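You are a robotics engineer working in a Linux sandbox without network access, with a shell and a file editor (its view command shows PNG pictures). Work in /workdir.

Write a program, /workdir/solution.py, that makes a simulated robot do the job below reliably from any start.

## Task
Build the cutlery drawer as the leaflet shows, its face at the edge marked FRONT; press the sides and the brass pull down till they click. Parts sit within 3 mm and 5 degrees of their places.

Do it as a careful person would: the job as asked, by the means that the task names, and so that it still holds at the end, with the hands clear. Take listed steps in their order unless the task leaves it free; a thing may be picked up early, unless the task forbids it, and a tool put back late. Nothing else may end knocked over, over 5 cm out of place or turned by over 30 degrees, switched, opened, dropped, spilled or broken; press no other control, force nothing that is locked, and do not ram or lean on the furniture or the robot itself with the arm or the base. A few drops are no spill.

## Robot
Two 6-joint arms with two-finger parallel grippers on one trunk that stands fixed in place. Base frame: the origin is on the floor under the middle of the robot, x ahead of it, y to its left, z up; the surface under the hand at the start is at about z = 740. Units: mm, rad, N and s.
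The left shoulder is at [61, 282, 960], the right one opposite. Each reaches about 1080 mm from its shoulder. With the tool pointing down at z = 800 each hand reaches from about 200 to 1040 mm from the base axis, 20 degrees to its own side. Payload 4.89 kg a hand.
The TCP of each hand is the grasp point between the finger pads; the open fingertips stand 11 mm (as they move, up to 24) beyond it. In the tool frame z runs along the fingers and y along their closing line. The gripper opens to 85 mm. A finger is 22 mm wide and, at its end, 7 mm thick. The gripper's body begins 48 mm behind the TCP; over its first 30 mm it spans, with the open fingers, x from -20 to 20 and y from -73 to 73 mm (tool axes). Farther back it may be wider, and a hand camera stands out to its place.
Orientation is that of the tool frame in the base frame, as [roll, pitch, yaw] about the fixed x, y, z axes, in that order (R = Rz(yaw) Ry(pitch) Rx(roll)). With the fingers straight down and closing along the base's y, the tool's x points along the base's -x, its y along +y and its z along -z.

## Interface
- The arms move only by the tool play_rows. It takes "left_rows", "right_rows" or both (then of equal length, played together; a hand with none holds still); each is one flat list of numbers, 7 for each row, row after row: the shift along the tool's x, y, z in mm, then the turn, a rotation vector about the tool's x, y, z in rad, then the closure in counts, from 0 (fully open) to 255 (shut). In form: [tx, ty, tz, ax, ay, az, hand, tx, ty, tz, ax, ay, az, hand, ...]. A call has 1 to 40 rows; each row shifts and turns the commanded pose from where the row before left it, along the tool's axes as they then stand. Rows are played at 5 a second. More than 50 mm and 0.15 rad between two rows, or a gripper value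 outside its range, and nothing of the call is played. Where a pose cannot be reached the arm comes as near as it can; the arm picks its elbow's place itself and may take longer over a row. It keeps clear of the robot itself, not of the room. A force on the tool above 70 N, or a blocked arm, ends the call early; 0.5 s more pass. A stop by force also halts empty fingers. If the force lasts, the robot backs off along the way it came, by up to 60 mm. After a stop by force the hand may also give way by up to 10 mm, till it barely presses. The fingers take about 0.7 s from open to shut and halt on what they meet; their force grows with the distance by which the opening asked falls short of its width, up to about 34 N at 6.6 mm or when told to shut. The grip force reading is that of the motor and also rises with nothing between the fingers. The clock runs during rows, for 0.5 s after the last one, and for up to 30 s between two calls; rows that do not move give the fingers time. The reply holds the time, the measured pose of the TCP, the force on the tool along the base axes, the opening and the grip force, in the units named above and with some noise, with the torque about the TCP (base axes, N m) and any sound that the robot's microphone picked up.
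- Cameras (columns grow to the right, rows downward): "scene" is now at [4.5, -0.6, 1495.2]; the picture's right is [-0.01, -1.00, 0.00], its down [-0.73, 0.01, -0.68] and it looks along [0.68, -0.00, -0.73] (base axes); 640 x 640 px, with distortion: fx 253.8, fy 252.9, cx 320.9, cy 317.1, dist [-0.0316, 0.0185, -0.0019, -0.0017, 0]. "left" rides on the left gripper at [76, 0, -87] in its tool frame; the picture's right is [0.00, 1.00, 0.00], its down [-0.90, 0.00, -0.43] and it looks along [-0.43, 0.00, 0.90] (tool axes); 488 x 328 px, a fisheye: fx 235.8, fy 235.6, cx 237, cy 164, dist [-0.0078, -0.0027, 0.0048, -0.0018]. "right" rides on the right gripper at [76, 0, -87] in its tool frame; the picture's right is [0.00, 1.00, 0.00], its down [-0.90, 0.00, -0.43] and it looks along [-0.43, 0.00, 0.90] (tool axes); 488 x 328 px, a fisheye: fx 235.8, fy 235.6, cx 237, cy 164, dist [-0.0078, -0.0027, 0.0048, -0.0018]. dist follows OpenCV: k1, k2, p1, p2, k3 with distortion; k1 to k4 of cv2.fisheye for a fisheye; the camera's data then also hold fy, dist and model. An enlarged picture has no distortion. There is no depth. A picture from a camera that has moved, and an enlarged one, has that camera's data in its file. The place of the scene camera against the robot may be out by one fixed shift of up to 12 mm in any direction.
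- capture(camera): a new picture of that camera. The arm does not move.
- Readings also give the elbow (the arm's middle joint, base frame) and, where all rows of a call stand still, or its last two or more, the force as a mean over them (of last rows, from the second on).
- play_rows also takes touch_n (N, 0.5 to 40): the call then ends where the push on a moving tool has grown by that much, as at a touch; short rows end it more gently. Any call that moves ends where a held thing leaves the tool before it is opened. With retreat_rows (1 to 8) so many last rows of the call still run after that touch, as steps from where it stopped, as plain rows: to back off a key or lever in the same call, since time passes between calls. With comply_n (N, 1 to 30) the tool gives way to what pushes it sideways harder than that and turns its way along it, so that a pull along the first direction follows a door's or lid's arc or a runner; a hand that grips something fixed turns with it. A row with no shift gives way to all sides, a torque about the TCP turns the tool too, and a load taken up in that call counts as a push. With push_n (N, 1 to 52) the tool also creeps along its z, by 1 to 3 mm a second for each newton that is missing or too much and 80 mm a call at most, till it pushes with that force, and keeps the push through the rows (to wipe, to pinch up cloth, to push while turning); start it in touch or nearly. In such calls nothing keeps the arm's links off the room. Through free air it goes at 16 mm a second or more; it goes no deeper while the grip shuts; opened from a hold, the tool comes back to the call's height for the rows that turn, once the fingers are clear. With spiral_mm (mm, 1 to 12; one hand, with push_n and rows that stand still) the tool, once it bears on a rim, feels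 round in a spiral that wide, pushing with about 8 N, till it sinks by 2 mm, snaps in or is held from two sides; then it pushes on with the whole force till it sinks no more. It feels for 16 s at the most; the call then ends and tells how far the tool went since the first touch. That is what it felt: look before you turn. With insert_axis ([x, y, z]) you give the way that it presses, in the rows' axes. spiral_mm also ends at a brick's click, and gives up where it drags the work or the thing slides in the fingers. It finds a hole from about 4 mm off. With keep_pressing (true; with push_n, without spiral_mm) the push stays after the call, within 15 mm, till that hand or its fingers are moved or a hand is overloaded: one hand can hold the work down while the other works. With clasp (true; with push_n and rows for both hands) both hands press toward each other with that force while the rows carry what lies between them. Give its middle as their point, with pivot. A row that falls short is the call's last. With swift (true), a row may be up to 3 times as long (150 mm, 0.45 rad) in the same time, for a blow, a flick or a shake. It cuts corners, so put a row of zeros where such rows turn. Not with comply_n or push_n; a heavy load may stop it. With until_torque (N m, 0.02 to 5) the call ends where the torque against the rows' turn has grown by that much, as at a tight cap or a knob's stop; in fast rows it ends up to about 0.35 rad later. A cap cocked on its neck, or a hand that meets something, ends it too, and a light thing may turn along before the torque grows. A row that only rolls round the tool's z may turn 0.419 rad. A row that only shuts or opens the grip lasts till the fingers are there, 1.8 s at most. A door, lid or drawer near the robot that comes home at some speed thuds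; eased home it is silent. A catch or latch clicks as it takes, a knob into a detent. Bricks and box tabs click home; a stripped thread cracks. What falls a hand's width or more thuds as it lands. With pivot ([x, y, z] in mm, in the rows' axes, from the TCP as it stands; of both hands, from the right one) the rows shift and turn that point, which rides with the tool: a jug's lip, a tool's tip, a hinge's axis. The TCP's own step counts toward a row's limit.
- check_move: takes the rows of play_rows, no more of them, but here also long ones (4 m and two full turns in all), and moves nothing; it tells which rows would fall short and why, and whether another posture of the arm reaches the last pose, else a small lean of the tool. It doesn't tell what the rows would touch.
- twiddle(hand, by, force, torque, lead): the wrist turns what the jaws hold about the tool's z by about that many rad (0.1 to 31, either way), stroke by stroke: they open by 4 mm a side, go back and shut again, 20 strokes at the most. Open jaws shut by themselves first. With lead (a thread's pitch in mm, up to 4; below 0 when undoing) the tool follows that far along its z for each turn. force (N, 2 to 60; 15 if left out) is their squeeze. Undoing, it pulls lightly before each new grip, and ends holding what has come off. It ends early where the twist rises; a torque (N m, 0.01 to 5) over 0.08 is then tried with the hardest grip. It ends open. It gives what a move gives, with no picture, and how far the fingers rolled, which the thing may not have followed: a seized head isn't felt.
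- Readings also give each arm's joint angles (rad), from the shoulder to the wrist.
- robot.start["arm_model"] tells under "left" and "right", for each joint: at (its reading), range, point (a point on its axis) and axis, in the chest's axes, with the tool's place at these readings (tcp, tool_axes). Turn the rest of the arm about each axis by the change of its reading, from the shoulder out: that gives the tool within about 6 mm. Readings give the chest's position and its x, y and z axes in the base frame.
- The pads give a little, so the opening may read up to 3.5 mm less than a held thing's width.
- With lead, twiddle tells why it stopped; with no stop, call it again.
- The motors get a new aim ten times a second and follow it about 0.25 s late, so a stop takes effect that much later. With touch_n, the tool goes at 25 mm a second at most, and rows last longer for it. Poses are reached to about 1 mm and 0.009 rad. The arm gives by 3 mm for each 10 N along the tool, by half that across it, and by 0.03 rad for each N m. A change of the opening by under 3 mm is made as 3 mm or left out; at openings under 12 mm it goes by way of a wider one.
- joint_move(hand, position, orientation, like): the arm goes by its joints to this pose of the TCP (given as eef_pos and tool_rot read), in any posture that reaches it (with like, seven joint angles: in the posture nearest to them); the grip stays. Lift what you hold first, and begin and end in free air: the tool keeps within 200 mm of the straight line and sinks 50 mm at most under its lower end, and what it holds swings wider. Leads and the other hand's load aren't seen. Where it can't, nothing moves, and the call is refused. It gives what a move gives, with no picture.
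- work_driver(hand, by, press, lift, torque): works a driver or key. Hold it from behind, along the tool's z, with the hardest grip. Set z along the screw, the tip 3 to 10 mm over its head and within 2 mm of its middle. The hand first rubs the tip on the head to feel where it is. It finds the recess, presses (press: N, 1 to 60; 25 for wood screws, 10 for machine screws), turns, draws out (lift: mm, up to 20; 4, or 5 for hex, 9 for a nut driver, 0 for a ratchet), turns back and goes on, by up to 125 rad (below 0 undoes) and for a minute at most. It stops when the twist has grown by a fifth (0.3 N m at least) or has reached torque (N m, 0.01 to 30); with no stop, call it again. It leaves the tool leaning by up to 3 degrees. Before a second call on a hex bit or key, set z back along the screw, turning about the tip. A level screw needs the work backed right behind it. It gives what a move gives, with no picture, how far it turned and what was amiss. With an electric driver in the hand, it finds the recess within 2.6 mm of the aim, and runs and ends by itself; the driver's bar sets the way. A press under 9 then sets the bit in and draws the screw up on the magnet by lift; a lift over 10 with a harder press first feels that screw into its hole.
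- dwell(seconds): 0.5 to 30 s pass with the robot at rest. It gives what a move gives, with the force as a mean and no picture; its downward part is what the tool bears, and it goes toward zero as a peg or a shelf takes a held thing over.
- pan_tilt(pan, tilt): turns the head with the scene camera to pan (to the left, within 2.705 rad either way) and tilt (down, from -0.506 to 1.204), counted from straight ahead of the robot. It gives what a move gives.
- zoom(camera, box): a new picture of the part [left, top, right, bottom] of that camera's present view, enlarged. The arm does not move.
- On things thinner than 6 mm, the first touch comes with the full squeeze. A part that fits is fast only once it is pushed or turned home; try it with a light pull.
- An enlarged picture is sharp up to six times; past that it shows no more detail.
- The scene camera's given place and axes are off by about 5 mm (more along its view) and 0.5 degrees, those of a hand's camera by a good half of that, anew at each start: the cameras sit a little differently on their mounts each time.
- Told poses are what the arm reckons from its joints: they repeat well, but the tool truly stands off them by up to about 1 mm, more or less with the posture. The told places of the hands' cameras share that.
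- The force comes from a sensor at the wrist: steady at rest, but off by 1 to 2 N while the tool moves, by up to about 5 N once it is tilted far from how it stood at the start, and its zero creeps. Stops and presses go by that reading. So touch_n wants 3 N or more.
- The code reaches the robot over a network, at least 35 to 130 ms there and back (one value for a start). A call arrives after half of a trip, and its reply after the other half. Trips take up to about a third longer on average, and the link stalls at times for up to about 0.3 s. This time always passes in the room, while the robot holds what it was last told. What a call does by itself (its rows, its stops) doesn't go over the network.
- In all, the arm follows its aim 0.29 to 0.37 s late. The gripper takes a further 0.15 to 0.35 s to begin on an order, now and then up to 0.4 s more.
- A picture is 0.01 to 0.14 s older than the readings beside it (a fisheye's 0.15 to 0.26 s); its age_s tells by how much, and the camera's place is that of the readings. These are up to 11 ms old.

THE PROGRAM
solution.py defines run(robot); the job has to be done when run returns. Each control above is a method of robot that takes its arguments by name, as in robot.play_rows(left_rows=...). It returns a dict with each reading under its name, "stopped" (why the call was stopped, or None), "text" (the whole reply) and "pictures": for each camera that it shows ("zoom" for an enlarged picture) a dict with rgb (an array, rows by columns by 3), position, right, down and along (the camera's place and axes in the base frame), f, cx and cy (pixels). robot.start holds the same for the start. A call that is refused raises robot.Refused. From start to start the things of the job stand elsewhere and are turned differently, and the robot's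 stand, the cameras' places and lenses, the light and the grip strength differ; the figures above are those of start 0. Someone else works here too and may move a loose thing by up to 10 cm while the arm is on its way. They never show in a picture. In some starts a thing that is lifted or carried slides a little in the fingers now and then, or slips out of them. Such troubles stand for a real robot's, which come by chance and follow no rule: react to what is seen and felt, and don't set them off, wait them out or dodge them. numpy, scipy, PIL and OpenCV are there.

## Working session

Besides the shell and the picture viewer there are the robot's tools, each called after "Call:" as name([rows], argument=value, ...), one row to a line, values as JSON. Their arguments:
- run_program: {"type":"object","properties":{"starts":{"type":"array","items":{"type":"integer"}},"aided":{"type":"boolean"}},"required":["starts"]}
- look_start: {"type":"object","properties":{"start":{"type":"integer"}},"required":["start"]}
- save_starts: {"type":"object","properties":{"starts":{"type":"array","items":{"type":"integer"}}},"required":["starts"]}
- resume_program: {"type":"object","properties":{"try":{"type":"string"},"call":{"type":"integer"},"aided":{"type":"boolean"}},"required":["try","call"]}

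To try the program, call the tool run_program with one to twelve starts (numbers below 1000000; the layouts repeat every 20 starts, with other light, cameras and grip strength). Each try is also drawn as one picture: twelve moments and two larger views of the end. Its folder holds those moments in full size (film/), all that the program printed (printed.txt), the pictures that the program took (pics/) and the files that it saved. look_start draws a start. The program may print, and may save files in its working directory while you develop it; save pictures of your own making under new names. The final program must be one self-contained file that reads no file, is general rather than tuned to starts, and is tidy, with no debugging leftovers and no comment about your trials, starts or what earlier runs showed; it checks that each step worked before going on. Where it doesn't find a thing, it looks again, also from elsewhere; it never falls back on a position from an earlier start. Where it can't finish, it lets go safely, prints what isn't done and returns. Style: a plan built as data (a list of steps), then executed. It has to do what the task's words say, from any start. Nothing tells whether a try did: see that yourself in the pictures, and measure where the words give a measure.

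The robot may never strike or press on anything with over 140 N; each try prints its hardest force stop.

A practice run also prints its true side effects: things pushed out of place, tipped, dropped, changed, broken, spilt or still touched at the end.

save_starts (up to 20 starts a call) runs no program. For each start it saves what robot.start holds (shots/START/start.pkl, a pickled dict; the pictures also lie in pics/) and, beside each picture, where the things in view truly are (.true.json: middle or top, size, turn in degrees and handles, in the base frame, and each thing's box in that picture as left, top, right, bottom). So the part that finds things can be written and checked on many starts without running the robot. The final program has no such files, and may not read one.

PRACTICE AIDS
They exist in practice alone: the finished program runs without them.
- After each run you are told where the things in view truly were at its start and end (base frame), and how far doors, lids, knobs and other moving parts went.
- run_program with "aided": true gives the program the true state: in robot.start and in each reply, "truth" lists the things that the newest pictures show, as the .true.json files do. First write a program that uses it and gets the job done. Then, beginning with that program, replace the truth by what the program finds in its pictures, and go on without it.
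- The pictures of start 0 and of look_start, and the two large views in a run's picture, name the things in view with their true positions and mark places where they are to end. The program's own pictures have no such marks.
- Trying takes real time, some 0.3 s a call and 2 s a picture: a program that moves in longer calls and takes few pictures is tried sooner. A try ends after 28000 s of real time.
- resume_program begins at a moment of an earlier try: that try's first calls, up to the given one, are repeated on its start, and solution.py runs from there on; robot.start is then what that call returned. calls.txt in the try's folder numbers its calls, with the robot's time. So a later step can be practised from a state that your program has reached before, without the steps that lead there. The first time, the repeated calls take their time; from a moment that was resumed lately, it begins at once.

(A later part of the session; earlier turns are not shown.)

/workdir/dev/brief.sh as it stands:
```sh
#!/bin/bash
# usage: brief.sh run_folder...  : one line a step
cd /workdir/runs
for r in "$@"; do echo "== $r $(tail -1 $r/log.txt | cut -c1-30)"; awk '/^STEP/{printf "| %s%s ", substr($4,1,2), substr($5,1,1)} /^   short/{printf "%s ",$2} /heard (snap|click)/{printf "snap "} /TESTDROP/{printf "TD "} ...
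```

Call:
run_program(starts=[241,246,249,237,230,231,232,233,234,235])

```text
start 241: the program ran to its end; ended at 966 s after 554 calls; force stops 0; side effects: none; picture: runs/042_start241/film.png
truly, at the start (base frame, mm): drawer bottom middle [852.0, 54.0, 746.0], turned 90.0 degrees; inner front middle [775.0, -245.0, 784.0], turned -90.0 degrees; drawer back middle [820.0, -245.0, 784.0], turned -90.0 degrees; cross divider middle [660.0, -167.0, 762.0], turned -74.0 degrees; long divider middle [865.0, 360.0, 772.0], turned 0.0 degrees; long divider middle [865.0, 398.0, 772.0], turned 0.0 degrees; long divider middle [865.0, 436.0, 772.0], turned 0.0 degrees; short divider middle [819.0, 474.0, 772.0], turned 0.0 degrees; short divider middle [911.0, 474.0, 772.0], turned 0.0 degrees; drawer face middle [882.0, -245.0, 797.0], turned -90.0 degrees; top till middle [1107.0, -232.0, 751.0], turned 157.0 degrees; left drawer side middle [865.0, 319.0, 779.0], turned -90.0 degrees; right drawer side middle [865.0, 275.0, 779.0], turned -90.0 degrees; edge pull middle [1070.0, 344.0, 748.0], turned -2.0 degrees
truly, at the end (base frame, mm): drawer bottom middle [741.0, 56.0, 746.0], turned 91.0 degrees; inner front middle [864.0, 58.0, 786.0], turned 91.0 degrees; drawer back middle [618.0, 55.0, 786.0], turned 91.0 degrees; cross divider middle [683.0, 55.0, 774.0], turned 91.0 degrees; long divider middle [774.0, -1.0, 774.0], turned 1.0 degrees; long divider middle [773.0, 114.0, 774.0], turned 1.0 degrees; long divider middle [773.0, 56.0, 774.0], turned 1.0 degrees; short divider middle [651.0, 16.0, 774.0], turned 1.0 degrees; short divider middle [650.0, 94.0, 774.0], turned 1.0 degrees; drawer face middle [874.0, 57.0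, 790.0], turned 91.0 degrees; top till middle [653.0, 55.0, 808.0], turned -90.0 degrees; left drawer side middle [742.0, -67.0, 782.0], turned 91.0 degrees; right drawer side middle [739.0, 179.0, 782.0], turned 91.0 degrees; edge pull middle [894.0, 57.0, 830.0], turned 91.0 degrees

start 246: the program ran to its end; ended at 1929 s after 950 calls; force stops 0; side effects: none; picture: runs/042_start246/film.png
truly, at the start (base frame, mm): drawer bottom middle [772.0, -73.0, 746.0], turned -83.0 degrees; inner front middle [675.0, -395.0, 784.0], turned -90.0 degrees; drawer back middle [720.0, -395.0, 784.0], turned -90.0 degrees; cross divider middle [616.0, -174.0, 772.0], turned -145.0 degrees; long divider middle [765.0, 210.0, 772.0], turned 0.0 degrees; long divider middle [765.0, 248.0, 772.0], turned 0.0 degrees; long divider middle [765.0, 286.0, 772.0], turned 0.0 degrees; short divider middle [719.0, 324.0, 772.0], turned 0.0 degrees; short divider middle [811.0, 324.0, 772.0], turned 0.0 degrees; drawer face middle [782.0, -395.0, 797.0], turned -90.0 degrees; top till middle [941.0, -440.0, 751.0], turned -94.0 degrees; left drawer side middle [765.0, 169.0, 779.0], turned -90.0 degrees; right drawer side middle [765.0, 125.0, 779.0], turned -90.0 degrees; edge pull middle [1011.0, 216.0, 748.0], turned 98.0 degrees
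truly, at the end (base frame, mm): drawer bottom middle [708.0, -153.0, 746.0], turned -74.0 degrees; inner front middle [590.0, -188.0, 786.0], turned -74.0 degrees; drawer back middle [827.0, -119.0, 786.0], turned -74.0 degrees; cross divider middle [764.0, -137.0, 774.0], turned -74.0 degrees; long divider middle [661.0, -106.0, 774.0], turned -164.0 degrees; long divider middle [694.0, -218.0, 774.0], turned 16.0 degrees; long divider middle [678.0, -162.0, 774.0], turned 16.0 degrees; short divider middle [785.0, -91.0, 774.0], turned 16.0 degrees; short divider middle [806.0, -165.0, 774.0], turned 16.0 degrees; drawer face middle [580.0, -189.0, 790.0], turned -74.0 degrees; top till middle [793.0, -129.0, 808.0], turned -74.0 degrees; left drawer side middle [674.0, -35.0, 781.0], turned -74.0 degrees; right drawer side middle [742.0, -271.0, 782.0], turned -74.0 degrees; edge pull middle [560.0, -195.0, 830.0], turned -74.0 degrees

start 249: the program ran to its end; ended at 1006 s after 573 calls; force stops 0; side effects: none; picture: runs/042_start249/film.png
truly, at the start (base frame, mm): drawer bottom middle [689.0, 104.0, 746.0], turned -94.0 degrees; inner front middle [625.0, -245.0, 784.0], turned -90.0 degrees; drawer back middle [670.0, -245.0, 784.0], turned -90.0 degrees; cross divider middle [692.0, 50.0, 774.0], turned 167.0 degrees; long divider middle [715.0, 360.0, 772.0], turned 0.0 degrees; long divider middle [715.0, 398.0, 772.0], turned 0.0 degrees; long divider middle [715.0, 436.0, 772.0], turned 0.0 degrees; short divider middle [669.0, 474.0, 772.0], turned 0.0 degrees; short divider middle [761.0, 474.0, 772.0], turned 0.0 degrees; drawer face middle [732.0, -245.0, 797.0], turned -90.0 degrees; top till middle [891.0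, -259.0, 751.0], turned -109.0 degrees; left drawer side middle [715.0, 319.0, 779.0], turned -90.0 degrees; right drawer side middle [715.0, 275.0, 779.0], turned -90.0 degrees; edge pull middle [1008.0, 349.0, 748.0], turned 148.0 degrees
truly, at the end (base frame, mm): drawer bottom middle [596.0, 73.0, 746.0], turned -99.0 degrees; inner front middle [475.0, 93.0, 786.0], turned -99.0 degrees; drawer back middle [718.0, 54.0, 786.0], turned -99.0 degrees; cross divider middle [654.0, 64.0, 774.0], turned -99.0 degrees; long divider middle [573.0, 136.0, 774.0], turned -9.0 degrees; long divider middle [564.0, 78.0, 774.0], turned -9.0 degrees; long divider middle [555.0, 21.0, 774.0], turned -9.0 degrees; short divider middle [693.0, 98.0, 774.0], turned -9.0 degrees; short divider middle [680.0, 21.0, 774.0], turned -9.0 degrees; drawer face middle [465.0, 95.0, 790.0], turned -99.0 degrees; top till middle [684.0, 60.0, 808.0], turned -99.0 degrees; left drawer side middle [616.0, 195.0, 782.0], turned -99.0 degrees; right drawer side middle [577.0, -48.0, 782.0], turned -99.0 degrees; edge pull middle [444.0, 98.0, 829.0], turned -99.0 degrees

start 237: the program ran to its end; ended at 922 s after 521 calls; force stops 0; side effects: none; picture: runs/042_start237/film.png
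truly, at the start (base frame, mm): drawer bottom middle [806.0, 4.0, 746.0], turned 93.0 degrees; inner front middle [725.0, -345.0, 784.0], turned -90.0 degrees; drawer back middle [770.0, -345.0, 784.0], turned -90.0 degrees; cross divider middle [787.0, -172.0, 762.0], turned -179.0 degrees; long divider middle [815.0, 260.0, 772.0], turned 0.0 degrees; long divider middle [815.0, 298.0, 772.0], turned 0.0 degrees; long divider middle [815.0, 336.0, 772.0], turned 0.0 degrees; short divider middle [769.0, 374.0, 772.0], turned 0.0 degrees; short divider middle [861.0, 374.0, 772.0], turned 0.0 degrees; drawer face middle [832.0, -345.0, 797.0], turned -90.0 degrees; top till middle [1002.0, -367.0, 751.0], turned -158.0 degrees; left drawer side middle [815.0, 219.0, 779.0], turned -90.0 degrees; right drawer side middle [815.0, 175.0, 779.0], turned -90.0 degrees; edge pull middle [1100.0, 312.0, 748.0], turned -172.0 degrees
truly, at the end (base frame, mm): drawer bottom middle [719.0, -35.0, 746.0], turned 91.0 degrees; inner front middle [843.0, -34.0, 786.0], turned 91.0 degrees; drawer back middle [596.0, -36.0, 786.0], turned 91.0 degrees; cross divider middle [661.0, -36.0, 774.0], turned 91.0 degrees; long divider middle [753.0, -92.0, 774.0], turned 1.0 degrees; long divider middle [753.0, -34.0, 774.0], turned 1.0 degrees; long divider middle [751.0, 23.0, 774.0], turned 1.0 degrees; short divider middle [630.0, -75.0, 774.0], turned 0.0 degrees; short divider middle [628.0, 3.0, 774.0], turned 0.0 degrees; drawer face middle [853.0, -34.0, 790.0], turned 91.0 degrees; top till middle [633.0, -36.0, 808.0], turned -90.0 degrees; left drawer side middle [721.0, -158.0, 782.0], turned 91.0 degrees; right drawer side middle [718.0, 88.0, 782.0], turned 91.0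 degrees; edge pull middle [874.0, -34.0, 829.0], turned 91.0 degrees

start 230: the program ran to its end; ended at 975 s after 575 calls; force stops 0; side effects: none; picture: runs/042_start230/film.png
truly, at the start (base frame, mm): drawer bottom middle [736.0, 31.0, 746.0], turned 93.0 degrees; inner front middle [625.0, -295.0, 784.0], turned -90.0 degrees; drawer back middle [670.0, -295.0, 784.0], turned -90.0 degrees; cross divider middle [508.0, -86.0, 762.0], turned 63.0 degrees; long divider middle [715.0, 310.0, 772.0], turned 0.0 degrees; long divider middle [715.0, 348.0, 772.0], turned 0.0 degrees; long divider middle [715.0, 386.0, 772.0], turned 0.0 degrees; short divider middle [669.0, 424.0, 772.0], turned 0.0 degrees; short divider middle [761.0, 424.0, 772.0], turned 0.0 degrees; drawer face middle [732.0, -295.0, 797.0], turned -90.0 degrees; top till middle [864.0, -386.0, 751.0], turned -105.0 degrees; left drawer side middle [715.0, 269.0, 779.0], turned -90.0 degrees; right drawer side middle [715.0, 225.0, 779.0], turned -90.0 degrees; edge pull middle [973.0, 335.0, 748.0], turned -147.0 degrees
truly, at the end (base frame, mm): drawer bottom middle [670.0, 10.0, 746.0], turned 90.0 degrees; inner front middle [793.0, 9.0, 786.0], turned 90.0 degrees; drawer back middle [546.0, 10.0, 786.0], turned 90.0 degrees; cross divider middle [611.0, 10.0, 774.0], turned 90.0 degrees; long divider middle [701.0, -49.0, 774.0], turned 0.0 degrees; long divider middle [702.0, 9.0, 774.0], turned 0.0 degrees; long divider middle [703.0, 67.0, 774.0], turned -1.0 degrees; short divider middle [578.0, -29.0, 774.0], turned 0.0 degrees; short divider middle [579.0, 49.0, 774.0], turned -1.0 degrees; drawer face middle [803.0, 9.0, 790.0], turned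 90.0 degrees; top till middle [581.0, 10.0, 808.0], turned -90.0 degrees; left drawer side middle [669.0, -113.0, 782.0], turned 90.0 degrees; right drawer side middle [670.0, 133.0, 782.0], turned 90.0 degrees; edge pull middle [824.0, 8.0, 829.0], turned 90.0 degrees

start 231: the program ran to its end; ended at 769 s after 488 calls; force stops 0; side effects: none; picture: runs/042_start231/film.png
truly, at the start (base frame, mm): drawer bottom middle [701.0, 65.0, 746.0], turned -83.0 degrees; inner front middle [625.0, -245.0, 784.0], turned -90.0 degrees; drawer back middle [670.0, -245.0, 784.0], turned -90.0 degrees; cross divider middle [516.0, -213.0, 762.0], turned -130.0 degrees; long divider middle [715.0, 360.0, 772.0], turned 0.0 degrees; long divider middle [715.0, 398.0, 772.0], turned 0.0 degrees; long divider middle [715.0, 436.0, 772.0], turned 0.0 degrees; short divider middle [669.0, 474.0, 772.0], turned 0.0 degrees; short divider middle [761.0, 474.0, 772.0], turned 0.0 degrees; drawer face middle [732.0, -245.0, 797.0], turned -90.0 degrees; top till middle [961.0, -244.0, 751.0], turned -86.0 degrees; left drawer side middle [715.0, 319.0, 779.0], turned -90.0 degrees; right drawer side middle [715.0, 275.0, 779.0], turned -90.0 degrees; edge pull middle [968.0, 450.0, 748.0], turned -26.0 degrees; leaflet middle [988.0, 121.0, 873.0], turned -96.0 degrees
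truly, at the end (base frame, mm): drawer bottom middle [658.0, 70.0, 746.0], turned -81.0 degrees; inner front middle [536.0, 49.0, 786.0], turned -81.0 degrees; drawer back middle [779.0, 90.0, 786.0], turned -81.0 degrees; cross divider middle [715.0, 79.0, 774.0], turned -81.0 degrees; long divider middle [617.0, 122.0, 774.0], turned 10.0 degrees; long divider middle [635.0, 7.0, 774.0], turned 10.0 degrees; long divider middle [626.0, 64.0, 774.0], turned 10.0 degrees; short divider middle [741.0, 123.0, 774.0], turned 10.0 degrees; short divider middle [753.0, 46.0, 774.0], turned 10.0 degrees; drawer face middle [526.0, 49.0, 790.0], turned -81.0 degrees; top till middle [743.0, 84.0, 808.0], turned -80.0 degrees; left drawer side middle [638.0, 191.0, 782.0], turned -81.0 degrees; right drawer side middle [678.0, -52.0, 782.0], turned -81.0 degrees; edge pull middle [505.0, 45.0, 829.0], turned -80.0 degrees

start 232: the program ran to its end; ended at 823 s after 492 calls; force stops 0; side effects: none; picture: runs/042_start232/film.png
truly, at the start (base frame, mm): drawer bottom middle [629.0, -112.0, 746.0], turned 178.0 degrees; inner front middle [625.0, -445.0, 784.0], turned -90.0 degrees; drawer back middle [670.0, -445.0, 784.0], turned -90.0 degrees; cross divider middle [519.0, -386.0, 762.0], turned 58.0 degrees; long divider middle [715.0, 160.0, 772.0], turned 0.0 degrees; long divider middle [715.0, 198.0, 772.0], turned 0.0 degrees; long divider middle [715.0, 236.0, 772.0], turned 0.0 degrees; short divider middle [669.0, 274.0, 772.0], turned 0.0 degrees; short divider middle [761.0, 274.0, 772.0], turned 0.0 degrees; drawer face middle [732.0, -445.0, 797.0], turned -90.0 degrees; top till middle [883.0, -400.0, 751.0], turned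 91.0 degrees; left drawer side middle [715.0, 119.0, 779.0], turned -90.0 degrees; right drawer side middle [715.0, 75.0, 779.0], turned -90.0 degrees; edge pull middle [840.0, 349.0, 748.0], turned -9.0 degrees
truly, at the end (base frame, mm): drawer bottom middle [631.0, -130.0, 746.0], turned 178.0 degrees; inner front middle [636.0, -7.0, 786.0], turned 178.0 degrees; drawer back middle [627.0, -253.0, 786.0], turned 178.0 degrees; cross divider middle [629.0, -188.0, 774.0], turned 178.0 degrees; long divider middle [690.0, -100.0, 774.0], turned -92.0 degrees; long divider middle [633.0, -97.0, 774.0], turned -92.0 degrees; long divider middle [575.0, -96.0, 774.0], turned -92.0 degrees; short divider middle [667.0, -222.0, 774.0], turned -92.0 degrees; short divider middle [589.0, -219.0, 774.0], turned -92.0 degrees; drawer face middle [637.0, 3.0, 790.0], turned 178.0 degrees; top till middle [628.0, -218.0, 808.0], turned 178.0 degrees; left drawer side middle [754.0, -135.0, 782.0], turned 178.0 degrees; right drawer side middle [508.0, -126.0, 782.0], turned 178.0 degrees; edge pull middle [638.0, 24.0, 829.0], turned 178.0 degrees

start 233: the program ran to its end; ended at 937 s after 555 calls; force stops 0; side effects: none; picture: runs/042_start233/film.png
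truly, at the start (base frame, mm): drawer bottom middle [804.0, -12.0, 746.0], turned 84.0 degrees; inner front middle [775.0, -345.0, 784.0], turned -90.0 degrees; drawer back middle [820.0, -345.0, 784.0], turned -90.0 degrees; cross divider middle [651.0, -299.0, 762.0], turned -62.0 degrees; long divider middle [865.0, 260.0, 772.0], turned 0.0 degrees; long divider middle [865.0, 298.0, 772.0], turned 0.0 degrees; long divider middle [865.0, 336.0, 772.0], turned 0.0 degrees; short divider middle [819.0, 374.0, 772.0], turned 0.0 degrees; short divider middle [911.0, 374.0, 772.0], turned 0.0 degrees; drawer face middle [882.0, -345.0, 797.0], turned -90.0 degrees; top till middle [1017.0, -411.0, 751.0], turned 64.0 degrees; left drawer side middle [865.0, 219.0, 779.0], turned -90.0 degrees; right drawer side middle [865.0, 175.0, 779.0], turned -90.0 degrees; edge pull middle [950.0, 460.0, 748.0], turned -65.0 degrees
truly, at the end (base frame, mm): drawer bottom middle [749.0, -10.0, 746.0], turned 85.0 degrees; inner front middle [872.0, -21.0, 786.0], turned 85.0 degrees; drawer back middle [627.0, 0.0, 786.0], turned 85.0 degrees; cross divider middle [692.0, -5.0, 774.0], turned 85.0 degrees; long divider middle [777.0, -71.0, 774.0], turned -5.0 degrees; long divider middle [782.0, -13.0, 774.0], turned -5.0 degrees; long divider middle [787.0, 45.0, 774.0], turned -5.0 degrees; short divider middle [656.0, -41.0, 774.0], turned -5.0 degrees; short divider middle [663.0, 36.0, 774.0], turned -5.0 degrees; drawer face middle [883.0, -22.0, 790.0], turned 85.0 degrees; top till middle [662.0, -3.0, 808.0], turned 85.0 degrees; left drawer side middle [739.0, -133.0, 782.0], turned 85.0 degrees; right drawer side middle [760.0, 113.0, 782.0], turned 85.0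 degrees; edge pull middle [904.0, -24.0, 829.0], turned 85.0 degrees

start 234: the program ran to its end; ended at 1038 s after 598 calls; force stops 0; side effects: none; picture: runs/042_start234/film.png
truly, at the start (base frame, mm): drawer bottom middle [754.0, -78.0, 746.0], turned -95.0 degrees; inner front middle [725.0, -395.0, 784.0], turned -90.0 degrees; drawer back middle [770.0, -395.0, 784.0], turned -90.0 degrees; cross divider middle [611.0, -333.0, 746.0], turned 103.0 degrees; long divider middle [815.0, 210.0, 772.0], turned 0.0 degrees; long divider middle [815.0, 248.0, 772.0], turned 0.0 degrees; long divider middle [815.0, 286.0, 772.0], turned 0.0 degrees; short divider middle [769.0, 324.0, 772.0], turned 0.0 degrees; short divider middle [861.0, 324.0, 772.0], turned 0.0 degrees; drawer face middle [832.0, -395.0, 797.0], turned -90.0 degrees; top till middle [928.0, -402.0, 751.0], turned -81.0 degrees; left drawer side middle [815.0, 169.0, 779.0], turned -90.0 degrees; right drawer side middle [815.0, 125.0, 779.0], turned -90.0 degrees; edge pull middle [1039.0, 317.0, 748.0], turned -20.0 degrees
truly, at the end (base frame, mm): drawer bottom middle [714.0, -58.0, 746.0], turned -93.0 degrees; inner front middle [591.0, -52.0, 786.0], turned -93.0 degrees; drawer back middle [837.0, -64.0, 786.0], turned -93.0 degrees; cross divider middle [772.0, -61.0, 774.0], turned -93.0 degrees; long divider middle [684.0, 1.0, 774.0], turned -3.0 degrees; long divider middle [678.0, -114.0, 774.0], turned -3.0 degrees; long divider middle [681.0, -56.0, 774.0], turned -3.0 degrees; short divider middle [807.0, -24.0, 774.0], turned -3.0 degrees; short divider middle [802.0, -102.0, 774.0], turned 177.0 degrees; drawer face middle [581.0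, -51.0, 790.0], turned -93.0 degrees; top till middle [801.0, -62.0, 808.0], turned -93.0 degrees; left drawer side middle [720.0, 64.0, 782.0], turned -93.0 degrees; right drawer side middle [707.0, -181.0, 782.0], turned -93.0 degrees; edge pull middle [560.0, -50.0, 830.0], turned -93.0 degrees

start 235: the program ran to its end; ended at 886 s after 547 calls; force stops 0; side effects: none; picture: runs/042_start235/film.png
truly, at the start (base frame, mm): drawer bottom middle [783.0, -29.0, 746.0], turned -100.0 degrees; inner front middle [725.0, -345.0, 784.0], turned -90.0 degrees; drawer back middle [770.0, -345.0, 784.0], turned -90.0 degrees; cross divider middle [617.0, -324.0, 762.0], turned -93.0 degrees; long divider middle [815.0, 260.0, 772.0], turned 0.0 degrees; long divider middle [815.0, 298.0, 772.0], turned 0.0 degrees; long divider middle [815.0, 336.0, 772.0], turned 0.0 degrees; short divider middle [769.0, 374.0, 772.0], turned 0.0 degrees; short divider middle [861.0, 374.0, 772.0], turned 0.0 degrees; drawer face middle [832.0, -345.0, 797.0], turned -90.0 degrees; top till middle [986.0, -425.0, 751.0], turned 53.0 degrees; left drawer side middle [815.0, 219.0, 779.0], turned -90.0 degrees; right drawer side middle [815.0, 175.0, 779.0], turned -90.0 degrees; edge pull middle [635.0, 302.0, 748.0], turned -104.0 degrees
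truly, at the end (base frame, mm): drawer bottom middle [717.0, -9.0, 746.0], turned -98.0 degrees; inner front middle [595.0, 8.0, 786.0], turned -98.0 degrees; drawer back middle [838.0, -26.0, 786.0], turned -98.0 degrees; cross divider middle [775.0, -17.0, 774.0], turned -98.0 degrees; long divider middle [693.0, 53.0, 774.0], turned -8.0 degrees; long divider middle [684.0, -5.0, 774.0], turned -8.0 degrees; long divider middle [677.0, -62.0, 774.0], turned -8.0 degrees; short divider middle [812.0, 17.0, 774.0], turned -7.0 degrees; short divider middle [801.0, -60.0, 774.0], turned 172.0 degrees; drawer face middle [585.0, 11.0, 790.0], turned -98.0 degrees; top till middle [804.0, -21.0, 808.0], turned 82.0 degrees; left drawer side middle [734.0, 113.0, 782.0], turned -98.0 degrees; right drawer side middle [700.0, -131.0, 782.0], turned -98.0 degrees; edge pull middle [564.0, 13.0, 829.0], turned -98.0 degrees
```

```bash
cd /workdir && bash dev/brief.sh $(ls runs | grep ^042) 2>&1 | cut -c1-220
```

```text
== 042_start230 end 975 575 cpu 146.9762533
|  |  set_down drag | les 1.1 press snap | ris 2.2 press snap | inf -0.0 | ba -0.3 | crd -0.2 | lod <the long divider isn't where it was> find 0.0 | lod THUD <the long divider slipped out of the left hand> find drag find
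== 042_start231 end 769 488 cpu 60.329383864
|  |  set_down drag | les 1.5 press snap | ris 1.8 press snap | inf 0.1 | ba 0.8 | crd -0.4 | lod 0.1 | lod -0.4 | lod -0.4 | shd -0.2 | shd 0.4 | fa -0.8 | pu 0.9 press snap | ti -0.6 |  |  
== 042_start232 end 823 492 cpu 97.99498853
|  |  set_down drag | les 1.6 press snap | ris 1.6 press snap | inf 0.3 | ba 0.4 | crd -0.2 | lod -0.6 | lod 0.4 | lod -0.1 | shd -0.1 | shd -0.1 | fa -0.4 | pu 0.7 press snap | ti -0.6 |  |  
== 042_start233 end 937 555 cpu 129.424432968
|  |  drag | les 1.4 press snap | ris hand_over 1.8 press snap | inf -0.7 | ba -0.6 | crd -0.4 | lod 0.1 | lod -0.0 | lod -0.5 | shd 0.0 | shd -0.1 | fa <the face slipped out of the right hand> find -0.3 | pu <the pull i
== 042_start234 end 1038 598 cpu 174.439394401
|  |  set_down drag | les 1.3 press snap | ris 1.6 press snap | inf 0.2 | ba 0.4 | crd hand_over 0.4 | lod -0.3 | lod <the long divider slipped out of the left hand> find <the long divider slipped out of the left hand> f
== 042_start235 end 886 547 cpu 110.848034989
|  |  drag | les 1.8 press snap | ris 1.1 press snap | inf -0.3 | ba 65.0 0.2 | crd -0.2 | lod 0.2 | lod 0.5 | lod -0.3 | shd 0.1 | shd 37.7 <the left hand has no clear way> 0.1 | fa -0.4 | pu 0.4 press snap | ti -0.4 | 
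== 042_start237 end 922 521 cpu 109.658782053
|  |  set_down drag | les 1.7 press snap | ris 1.4 press snap | inf -0.1 | ba -0.2 | crd 0.2 | lod 0.3 | lod 0.1 | lod -0.0 | shd 0.3 | shd -0.2 | fa -0.2 | pu drag find 1.0 press snap | ti 0.5 |  |  
== 042_start241 end 966 554 cpu 122.237765986
|  |  set_down drag | les 1.6 press snap | ris 1.2 press snap | inf 0.1 | ba -0.6 | crd -0.4 | lod <the long divider isn't where it was> find 0.2 | lod 0.2 | lod -0.3 | shd -0.7 | shd -0.2 | fa -0.7 | pu drag find set_do
== 042_start246 end 1929 950 cpu 589.597048022
|  |  set_down drag | les <the left side slipped out of the left hand> find drag find <no hand can take the left side to its seat> find find find <no hand can take the left side to its seat> find find find THUD <the left
== 042_start249 end 1006 573 cpu 173.692058575
|  |  set_down drag <the bottom isn't at its site> drag | les 1.6 press snap | ris 1.5 press snap | inf 0.2 | ba 0.2 | crd -0.3 | lod 0.3 | lod 0.4 | lod -0.2 | shd 0.6 | shd -0.8 | fa -0.6 | pu drag find 0.4 press snap 
```

```bash
cd /workdir && bash dev/brief.sh 042_start230 042_start233 042_start234 042_start241 042_start246 2>&1 | fold -w 220; cat dev/lg.sh
```

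```text
== 042_start230 end 975 575 cpu 146.9762533
|  |  set_down drag | les 1.1 press snap | ris 2.2 press snap | inf -0.0 | ba -0.3 | crd -0.2 | lod <the long divider isn't where it was> find 0.0 | lod THUD <the long divider slipped out of the left hand> find drag find
 -0.5 | lod 0.9 press | shd -0.8 | shd -0.4 | fa -0.4 | pu 1.0 press snap | ti <the till isn't where it was> find <the till slipped out of the right hand> find -0.0 |  |  
== 042_start233 end 937 555 cpu 129.424432968
|  |  drag | les 1.4 press snap | ris hand_over 1.8 press snap | inf -0.7 | ba -0.6 | crd -0.4 | lod 0.1 | lod -0.0 | lod -0.5 | shd 0.0 | shd -0.1 | fa <the face slipped out of the right hand> find -0.3 | pu <the pull i
sn't where it was> find set_down 0.8 press snap | ti -0.9 |  |  
== 042_start234 end 1038 598 cpu 174.439394401
|  |  set_down drag | les 1.3 press snap | ris 1.6 press snap | inf 0.2 | ba 0.4 | crd hand_over 0.4 | lod -0.3 | lod <the long divider slipped out of the left hand> find <the long divider slipped out of the left hand> f
ind -0.6 | lod -0.4 | shd -0.2 | shd <the short divider slipped out of the left hand> find hand_over -0.6 | fa -0.5 | pu 0.6 press snap | ti 2.8 |  |  
== 042_start241 end 966 554 cpu 122.237765986
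|  |  set_down drag | les 1.6 press snap | ris 1.2 press snap | inf 0.1 | ba -0.6 | crd -0.4 | lod <the long divider isn't where it was> find 0.2 | lod 0.2 | lod -0.3 | shd -0.7 | shd -0.2 | fa -0.7 | pu drag find set_do
wn 1.1 press snap | ti 0.0 |  |  
== 042_start246 end 1929 950 cpu 589.597048022
|  |  set_down drag | les <the left side slipped out of the left hand> find drag find <no hand can take the left side to its seat> find find find <no hand can take the left side to its seat> find find find THUD <the left
 side slipped out of the left hand> find 1.8 press snap | ris 1.4 press snap | inf -0.5 | ba 0.4 | crd -0.5 | lod snap <the long divider slipped out of the left hand> find hand_over -0.2 | lod 40.8 44.2 1.0 | lod <the lo
ng divider slipped out of the left hand> find 0.1 | shd 0.4 | shd 0.3 | fa <the face stands otherwise than it seemed> 16.4 16.3 18.6 16.6 8.1 <the face doesn't go home> press 16.7 17.1 3.0 | pu drag find 1.0 press snap |
 ti -0.6 |  |  
#!/bin/bash
# usage: lg.sh run step_index [lines]
awk "/^STEP $2 /{f=1} f" /workdir/runs/$1/log.txt | sed -E 's/np.float64//g; s/ +/ /g; s/\[ /[/g; s/-0\. /0 /g; s/ 0\. / 0 /g; s/ cpu[0-9]+//' | cut -c1-170 | head -${3:-40}
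```

```bash
cd /workdir && cat src/80_survey.py
```

```text
# ---------------------------------------------------------------------------------------------
# Finding things
# ---------------------------------------------------------------------------------------------

SURE, LIKELY, DOUBTFUL = 0.72, 0.6, 0.48
FLOATING = (12.0, 12.0, 12.0, 0.01, 0.01, 0.06)
CLOSE = (4.0, 4.0, 2.0, 0.03, 0.03, 0.04)
STANDING = (6.0, 6.0, 0.05, 0.002, 0.002, 0.06)
SLIDING = (5.0, 5.0, 0.3, 0.001, 0.001, 0.03)
POSTURE_ERROR = (0.7, 0.7, 0.6, 0.0005, 0.0005, 0.001)
SEARCH_ORDER = ("inner front", "back", "face", "till", "right side", "left side", "cross divider",
                "long divider", "short divider", "pull")


def usual_rests(name):
    """How the part stands on the table or in a rack."""
    half = SHAPES[name].half
    return [shift(z=TABLE + floor + half[2]) for floor in (0, RACK_FLOOR)[:1 + (half[1] < 10)]]


def odd_rests(name, floors):
    """How the thing may lie or lean, rolled about its length or with one end raised, at these
    heights above the table.  A short thing may also stand on its end."""
    shape = SHAPES[name]
    rolls = np.arange(4 if len(shape.symmetries) > 2 else 8) * np.pi / 4
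    slopes = [slope for slope in np.minimum((12, 30) / shape.half[0], 0.72) if slope > 0.19]
    turns = [spin(X, roll) for roll in rolls]
    raises = [np.arcsin(slope) for slope in slopes] + [np.pi / 2] * int(shape.half[0] < 40)
    raises += [-angle for angle in raises if len(shape.symmetries) < 4]
    turns += [spin(Y, angle) @ turn for angle in raises
              for turn in (turns[::2] if abs(angle) < 1 else turns[:1])]
    return [shift(z=TABLE + floor - shape.boxes.at(turn).lowest()) @ turn
            for turn in turns for floor in floors]


def rivals(world, part):
    """The names of the parts, not yet found, that this one may be taken for."""
    return [other.name for other in world.parts
            if other.pose is None and other.name == LOOKALIKES.get(part.name)]


def search(world, part, pictures, rests, spread, region):
    """The best finding of the part in a region of the table, or None."""
    known = world.solids(without=[part]).grown(1.5)
    poses = candidates(pictures, part.shape, rests, spread, known, region, 6)
    return identify(part.name, poses, pictures, spread, known, rivals(world, part))


def search_upright(world, part, pictures, region):
    return search(world, part, pictures, usual_rests(part.name), RESTING, region)


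def unexplained(world, part, pictures):
    """The pictures without the edges of the other things that are known."""
    others = world.edges(without=[part]), world.solids(without=[part, world.leaflet])
    return [picture.without(*others, world.leaflet.boxes()) for picture in pictures]


def search_fallen(world, part, pictures, region):
    pictures = unexplained(world, part, pictures)
    return search(world, part, pictures, odd_rests(part.name, (4,)), LEANING, region)


def tiles(cell):
    """Enlarged pictures of the whole table."""
    (front, right), (_, left) = cell.world.table
    return [cell.from_afar(np.array([front + 270, y, TABLE]), 280)
            for y in np.linspace(right + 190, left - 190, 5)]


def sweep(cell):
    """Pictures from the hands, of one piece of the table after the other."""
    for x, y in ((780, 350), (780, -350), (1000, -380), (1000, 380), (560, 400), (560, 0),
                 (560, -400), (950, 0), (850, -600), (850, 600)):
        place = np.array([x, y, TABLE])
        picture = cell.view(cell.nearest(place)[0], place, 330)
        if picture:
            yield picture


def ink(picture, pose, known):
    """The shares of print and of hidden spots on the strip where the word FRONT would be."""
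    points = carry(pose, np.mgrid[-70:70:1.0, -105:-65:1.0, 6:7].transpose(1, 2, 3, 0)[:, :, 0])
    pixels = picture.project(points)
    hidden = (known + picture.arms.grown(4)).hide(picture.eye, points.reshape(-1, 3))
    seen = picture.shows(pixels) & ~hidden.reshape(points.shape[:2])
    light = picture.sample(picture.smooth.mean(2), pixels)
    ground = cv2.morphologyEx(light, cv2.MORPH_CLOSE, np.ones((11, 11), np.uint8))
    return np.mean(seen & (light < 0.87 * ground)), np.mean(~seen)


def turn_to_front(world, pictures):
    """Turn the bottom's frame so that the printed edge is its front; returns whether the print
    itself was seen."""
    known = world.solids(without=[world.bottom]).grown(5)
    poses = [world.bottom.pose, world.bottom.pose @ HALF_TURN["z"]]
    shares = np.array([np.mean([ink(picture, pose, known) for picture in pictures], 0)
                       for pose in poses])
    world.bottom.pose = poses[np.argmax(shares @ (1, 0.01))]
    return shares[:, 0].max() > 0.015


def lying(pose):
    """The bottom's pose, laid flat on the table."""
    return shift(*pose[:2, 3], TABLE + SHAPES["bottom"].half[2]) @ spin(Z, heading(pose))


def fit_hand_mounts(pictures, pose):
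    """Fit the bottom, from this pose on, and the mounts of the hands' cameras to the pictures."""
    shape, estimate = SHAPES["bottom"], Estimate(pose, (15, 15, 0.3, 0.001, 0.001, 0.05))
    mounts = list(dict.fromkeys(picture.mount for picture in pictures))
    for mount in mounts:
        mount.adjust(-mount.change)
    sightings = [Sighting(picture, shape, estimate, Boxes()) for picture in pictures]
    fit(sightings, [estimate], (30, 15, 8))
    fit(sightings, [estimate, *mounts], (8, 4, 2))
    for sighting in sightings:
        sighting.estimate = Estimate(estimate.pose, POSTURE_ERROR)
    fit(sightings, [*(sighting.estimate for sighting in sightings), *mounts], (4, 2, 1))
    return judge(pictures, shape, estimate.pose, Boxes())


def calibrate(cell, far_pictures):
    """Find the bottom, and on it how the cameras sit on their mounts.  Returns the pictures."""
    world, bottom, scene = cell.world, cell.world.bottom, cell.mounts["scene"]
    seen = search(world, bottom, far_pictures, usual_rests("bottom"), FLOATING, world.table)
    if not seen or seen.score < 0.3:
        raise Setback("the drawer's bottom isn't to be seen")
    bottom.pose = lying(seen.pose)
    views = [cell.view(arm, bottom.pose[:3, 3], distance, arm.sign * turn) for arm in cell.arms
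             for distance, turn in ((330, -0.3), (280, -1.4), (250, 0.9))]
    pictures = [picture for picture in views if picture]
    crosswise = bottom.pose, bottom.pose @ spin(Z, np.pi / 2)
    finding = fit_hand_mounts(
        pictures, max(crosswise, key=lambda pose: fit_hand_mounts(pictures, pose).evidence))
    if finding.score < 0.3:
        raise Setback("the hands' cameras don't show the drawer's bottom where it seemed to be")
    bottom.pose = finding.pose
    scene.adjust(np.r_[(bottom.pose - seen.pose)[:3, 3] @ cell.overview.told[:3, :3], 0, 0, 0])
    fit([Sighting(picture, bottom.shape, Estimate(bottom.pose, RESTING), Boxes())
         for picture in far_pictures], [scene], (8, 4, 2, 1))
    return pictures


def find_leaflet(world, picture):
    """The leaflet leans away from the robot; find where its white foot meets the table."""
    half = world.leaflet.shape.half
    rest = shift(z=TABLE + 6) @ spin(X, -0.62) @ shift(z=half[2])
    rim = np.array([(x, 0, -1) for x in np.linspace(-1, 1, 12)]
                   + [(x, 0, z) for x in (-1, 1) for z in np.linspace(-0.9, -0.5, 4)])
    turns = np.array([spin(Z, yaw - np.pi / 2) @ rest for yaw in np.linspace(-0.3, 0.3, 13)])
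    (front, right), (rear, left) = world.table
    places = np.mgrid[front + 200:rear:10, right + 250:left - 250:15, 0:1].reshape(3, -1).T
    rates = np.zeros((len(turns), len(places)))
    for (colour, margin), (row, turn) in itertools.product((("white", -8), ("table", 12)),
                                                           enumerate(turns)):
        pixels = picture.project(places[:, None] + carry(turn, rim * (half + margin)))
        rates[row] += picture.sample(np.uint8(picture.colours[colour]), pixels).mean(1)
    row, column = np.unravel_index(rates.argmax(), rates.shape)
    pose = shift(*places[column]) @ turns[row]
    finding = refine([picture], world.leaflet.shape, pose, RESTING, Boxes(), (12, 6))
    world.leaflet.pose = finding.pose


def sunk(world, part, pictures, above):
    """The finding of the part somewhere straight under a pose, or None."""
    known = world.solids(without=[part])
    poses = (raised(squared(above), -drop) for drop in range(0, 200, 5))
    poses = itertools.takewhile(
        lambda pose: clearance(part.shape.boxes.at(pose), known.grown(-3)) > -3, poses)
    poses = sorted(poses, key=lambda pose: -judge(pictures, part.shape, pose, known).score)
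    return identify(part.name, poses[:3], pictures, LEANING, known, rivals(world, part))


def improved(world, part, pictures, finding, gain):
    """A part may be fitted along some of its edges only; vary its pose while that gains enough."""
    known = world.solids(without=[part]).grown(1.5)
    while finding and 0.35 < finding.score < 0.88 - gain:
        poses = variations(pictures, part.shape, finding.pose, known)
        other = identify(part.name, poses, pictures, LEANING, known, rivals(world, part))
        if not other or other.score < finding.score + gain or other.merit < finding.merit:
            break
        finding = other
    return finding


def refit_neighbours(world, pictures, place):
    """Fit the loose parts round a place anew: what has fallen there may have pushed them."""
    for part in world.loose:
        if np.linalg.norm(part.pose[:2, 3] - place[:2]) < 200:
            known = world.solids(without=[part]).grown(1.5)
            finding = refine(pictures, part.shape, part.pose, CLOSE, known, (5.0, 2.5, 1.2, 0.8))
            before = judge(pictures, part.shape, part.pose, known)
            if finding.score > max(LIKELY, before.score + 0.1):
                part.pose = finding.pose


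def search_around(world, part, pictures, near, before):
    """The best finding of a part that stands, or has fallen, near a pose; or None.  The newest
    pictures are searched, also without what is known, and the finding before is weighed anew."""
    if part.last_pose is not None:
        refit_neighbours(world, pictures, near[:3, 3])
    shape, known = part.shape, world.solids(without=[part]).grown(1.5)
    region, drawer = world.around(near[:3, 3], 260), world.drawer().boxes.at(world.bottom.pose)
    by_drawer = len(world.built) > 1 and shape.hull.at(near).gap(drawer, 150) < 150
    rests = odd_rests(part.name, (4, 22, 57, 80) if by_drawer else (4, 22))
    remainders = unexplained(world, part, pictures)
    poses = [before.pose] if before else []
    for views in (pictures, remainders):
        guesses = candidates(views[-3:], shape, rests, LEANING, known, region, 400)
        poses += list(agreed(views, shape, guesses, known, 5))
    standing = search_upright(world, part, pictures, region)
    findings = [sunk(world, part, remainders, near),
                standing and judge(remainders, shape, standing.pose, known),
                identify(part.name, poses, remainders, LEANING, known, rivals(world, part))]
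    log('   found', [f and (round(f.score, 2), round(f.merit)) for f in findings])
    return improved(world, part, remainders, likeliest(findings), 0.03)


def look_for(cell, part, near):
    """Look for a part near a pose, from more and more sides and each time at the best finding
    so far; returns whether it was found."""
    place, pictures, finding = np.r_[near[:2, 3], TABLE + 20], [], None
    for choice, turn, least in ((0, 0.0, SURE), (0, 1.3, LIKELY), (1, 0.0, LIKELY),
                                (0, -1.3, DOUBTFUL)):
        arm = cell.nearest(place)[choice]
        picture = cell.view(arm, place, 300, turn)
        if picture:
            close_by = surroundings(place, part.shape.half[0] + 90)
            pictures += [picture, cell.zoom(arm.side, picture, close_by),
                         cell.from_afar(place, 260)]
            finding = search_around(cell.world, part, pictures, near, finding)
            if finding and finding.score > 0.4:
                in_view = np.linalg.norm(finding.pose[:3, 3] - place) < 100
                if cell.world.accept(part, finding, least if in_view else SURE):
                    return True
                place = finding.pose[:3, 3]
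    return False


def find_parts(cell, pictures):
    """Find the missing parts, the plainest first.  What is unsure is looked at from close by."""
    world, more = cell.world, sweep(cell)

    def missing():
        return [part for name in SEARCH_ORDER for part in world.parts
                if part.name == name and part.pose is None]

    for count in (2, 4, 4):
        pictures = pictures + list(itertools.islice(more, count if missing() else 0))
        for part in missing():
            world.accept(part, search_upright(world, part, pictures, world.table), SURE)
        for part in missing():
            finding = search_upright(world, part, pictures, world.table)
            if not world.accept(part, finding, SURE):
                finding = likeliest([finding, search_fallen(world, part, pictures, world.table)])
                if finding and not world.accept(part, finding, SURE) and finding.score > 0.4:
                    look_for(cell, part, finding.pose)


def rack_goes_on(slot, pictures, known):
    """Whether the pictures show the long edges of a rack at this slot."""
    along = slot.axes[0][:, 0]
    points = slot.centres[0] + RACK_HEIGHT / 2 * Z + np.outer(np.linspace(-50, 50, 12), along)
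    edges = Edges(points, np.tile(along, (12, 1)), np.tile(20 * Z, (12, 2, 1)), np.zeros(12, bool))
    clarities = [picture.match(seen, 10)[2] for picture in pictures
                 for seen in [picture.visible(edges, known)] if len(seen.points)]
    return len(clarities) > 0 and np.concatenate(clarities).mean() > 0.6


def map_racks(world, pictures):
    """Note the racks under the parts, with their empty slots."""
    known = world.solids().grown(12)
    for slot in (rack_slot(part.shape, part.pose) for part in world.loose):
        if not len(slot) or slot.gap(world.bottom.boxes()) < -5:
            continue
        world.racks += slot
        for step in (-20 * slot.axes[0][:, 1], 20 * slot.axes[0][:, 1]):
            beyond = (slot.at(shift(*(count * step))) for count in range(1, 6))
            world.racks += joined(itertools.takewhile(
                lambda empty: rack_goes_on(empty, pictures, known), beyond))


def map_table(world, pictures):
    """Note how far the table's top reaches."""
    xs, ys = np.arange(300.0, 1400.0, 10.0), np.arange(-950.0, 951.0, 10.0)
    spots = np.stack(np.meshgrid(xs, ys, [TABLE], indexing="ij"), -1)[:, :, 0]
    bare = np.zeros(spots.shape[:2], np.uint8)
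    for picture in pictures:
        pixels = picture.project(spots)
        bare |= picture.shows(pixels) & picture.sample(np.uint8(picture.colours["table"]), pixels)
    bare = cv2.morphologyEx(bare, cv2.MORPH_OPEN, np.ones((4, 4), np.uint8))
    labels = cv2.connectedComponents(bare)[1]
    top = (labels > 0) & (np.bincount(labels.ravel())[labels] > 400)
    rows, columns = xs[top.sum(1) > 15], ys[top.sum(0) > 12]
    if min(len(rows), len(columns)) < 40:
        raise Setback("the table isn't to be seen")
    world.table = np.array([[rows[0] + 22, columns[0]], [rows[-1], columns[-1]]])


def survey(cell):
    """Find everything on the table."""
    world = cell.world
    for arm in cell.arms:
        cell.rest(arm)
    whole = cell.from_afar(np.array([750.0, 0.0, TABLE]), 760)
    map_table(world, [whole])
    far_pictures = tiles(cell)
    near_pictures = calibrate(cell, far_pictures)
    map_table(world, [whole])
    find_leaflet(world, whole)
    find_parts(cell, far_pictures + near_pictures[::3])
    turn_to_front(world, near_pictures)
    map_racks(world, far_pictures)


def find(cell, part):
    """Find a part that isn't where it was: first near there, then anywhere."""
    if part.last_pose is None or not look_for(cell, part, part.last_pose):
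        for arm in cell.arms:
            cell.rest(arm)
        find_parts(cell, tiles(cell))
    if part.pose is None:
        raise Setback(f"the {part.name} isn't to be seen")


def find_lost(cell):
    for part in cell.world.parts:
        if part.pose is None and part.last_pose is not None:
            find(cell, part)


def confirm(world, part, pictures, least, earlier=()):
    """Measure a loose part from close by, and make sure that it is what and where it was: that
    it scores the least that is asked in the newest pictures."""
    twins = [other for other in world.loose if other.name == LOOKALIKES.get(part.name)]
    known, before = world.solids(without=[part]).grown(1.5), part.pose
    names = [twin.name for twin in twins]
    starts = (before, CLOSE), (world.settled(part.shape, squared(before)), STANDING)
    finding, square = (identify(part.name, [pose], [*earlier, *pictures], spread, known, names)
                       for pose, spread in starts)
    if square and (not finding or square.score > finding.score - 0.05):
        finding = square
    if finding and not earlier:
        finding = improved(world, part, pictures, finding, max(0.14, SURE - finding.score))
    log('   scores', finding and (round(finding.score, 2), round(judge(pictures, part.shape, finding.pose, known).score, 2)))
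    if not finding or judge(pictures, part.shape, finding.pose, known).score < least:
        for unsure in [part] + ([] if finding else twins):
            unsure.lose()
        raise Setback(f"the {part.name} isn't where it was")
    part.pose = nearest_alike(part.shape, world.settled(part.shape, finding.pose), before)
    if apart(part.shape, part.pose, before) > 12:
        raise Setback(f"the {part.name} stands otherwise than it seemed")


def measure_drawer(world, pictures, mounts=()):
    """Fit the drawer, as far as it is built, and the given mounts to the pictures; search them
    if the drawer has moved.  Returns its sightings."""
    shape, before = world.drawer(), lying(world.bottom.pose)
    known = world.solids(without=world.built).grown(3)
    finding = refine(pictures, shape, before, SLIDING, known, (5.0, 2.5, 1.2, 0.8), mounts)
    if finding.score < SURE:
        poses = candidates(pictures, world.drawer([shape.colour]), usual_rests("bottom"), RESTING,
                           known, world.around(before[:3, 3], 330), 4)
        poses = [lying(nearest_alike(shape, pose, before)) for pose in poses]
        poses += [before @ shift(*way) for way in 12 * np.array([X, -X, Y, -Y])]
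        finding = max([finding] + [refine(pictures, shape, pose, SLIDING, known) for pose in poses],
                      key=lambda found: found.score)
    log('   drawer %.2f' % finding.score)
    close_by = judge(pictures[:1], shape, finding.pose, known)
    world.drawer_doubted = max(finding.score, close_by.score) < 0.4
    if world.drawer_doubted:
        raise Setback("the drawer isn't where it was")
    world.set_drawer(lying(finding.pose))
    estimate = Estimate(world.bottom.pose, SLIDING)
    return [Sighting(picture, shape, estimate, known) for picture in pictures]


def look_at_drawer(cell):
    """Measure the drawer from above, or from afar if no hand gets there; returns the pictures."""
    place = cell.world.bottom.pose[:3, 3]
    views = (cell.view(arm, place, 290) for arm in cell.nearest(place))
    pictures = [next(filter(None, views), None) or cell.from_afar(place, 300)]
    measure_drawer(cell.world, pictures)
    return pictures


@dataclass
class Refit:
    """A way to fit a part anew: how far the fit may stray, the changes to start it from, round
    by round, and the rating that makes a wider one needless."""
    spread: tuple
    rounds: list
    enough: float = SURE

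    def apply(self, part, pictures, known, pivot):
        """How well the pictures bear out the best fit, and its sightings."""
        best = part.pose
        for changes in self.rounds:
            fits = []
            for change in changes:
                estimate = Estimate(pivot @ change @ inverse(pivot) @ best, self.spread, pivot)
                sightings = [Sighting(picture, part.shape, estimate, known) for picture in pictures]
                fit(sightings, [estimate])
                score = judge(pictures, part.shape, estimate.pose, known).score
                fits.append((score - apart(part.shape, estimate.pose, part.pose) / 800, sightings))
            rating, sightings = max(fits, key=lambda fitted: fitted[0])
            best = sightings[0].estimate.pose
        return rating, sightings


def measure_part(world, part, pictures, pivot, refits, drawer):
    """Fit the part about the pivot, more and more widely while it fits badly, and then together
    with the drawer's sightings and the cameras' mounts.  A wider fit counts only if it is better
    on the whole and hardly worse in any picture.  Returns how well the part fits."""
    known, rating, shares = world.solids(without=[part]).grown(0.5), -np.inf, 0.0
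    for refit in refits:
        new_rating, new_sightings = refit.apply(part, pictures, known, pivot)
        new_shares = np.array([judge([picture], part.shape, new_sightings[0].estimate.pose,
                                     known).score for picture in pictures])
        if new_rating > rating + 0.08 and np.all(new_shares > shares - 0.18):
            rating, sightings, shares = new_rating, new_sightings, new_shares
        if rating > refit.enough:
            break
    unknowns = [estimate for sighting in sightings + drawer
                for estimate in (sighting.estimate, sighting.picture.mount)]
    fit(sightings + drawer, list(dict.fromkeys(unknowns)))
    part.pose = sightings[0].estimate.pose
    if drawer:
        world.set_drawer(level(drawer[0].estimate.pose))
    return rating
```

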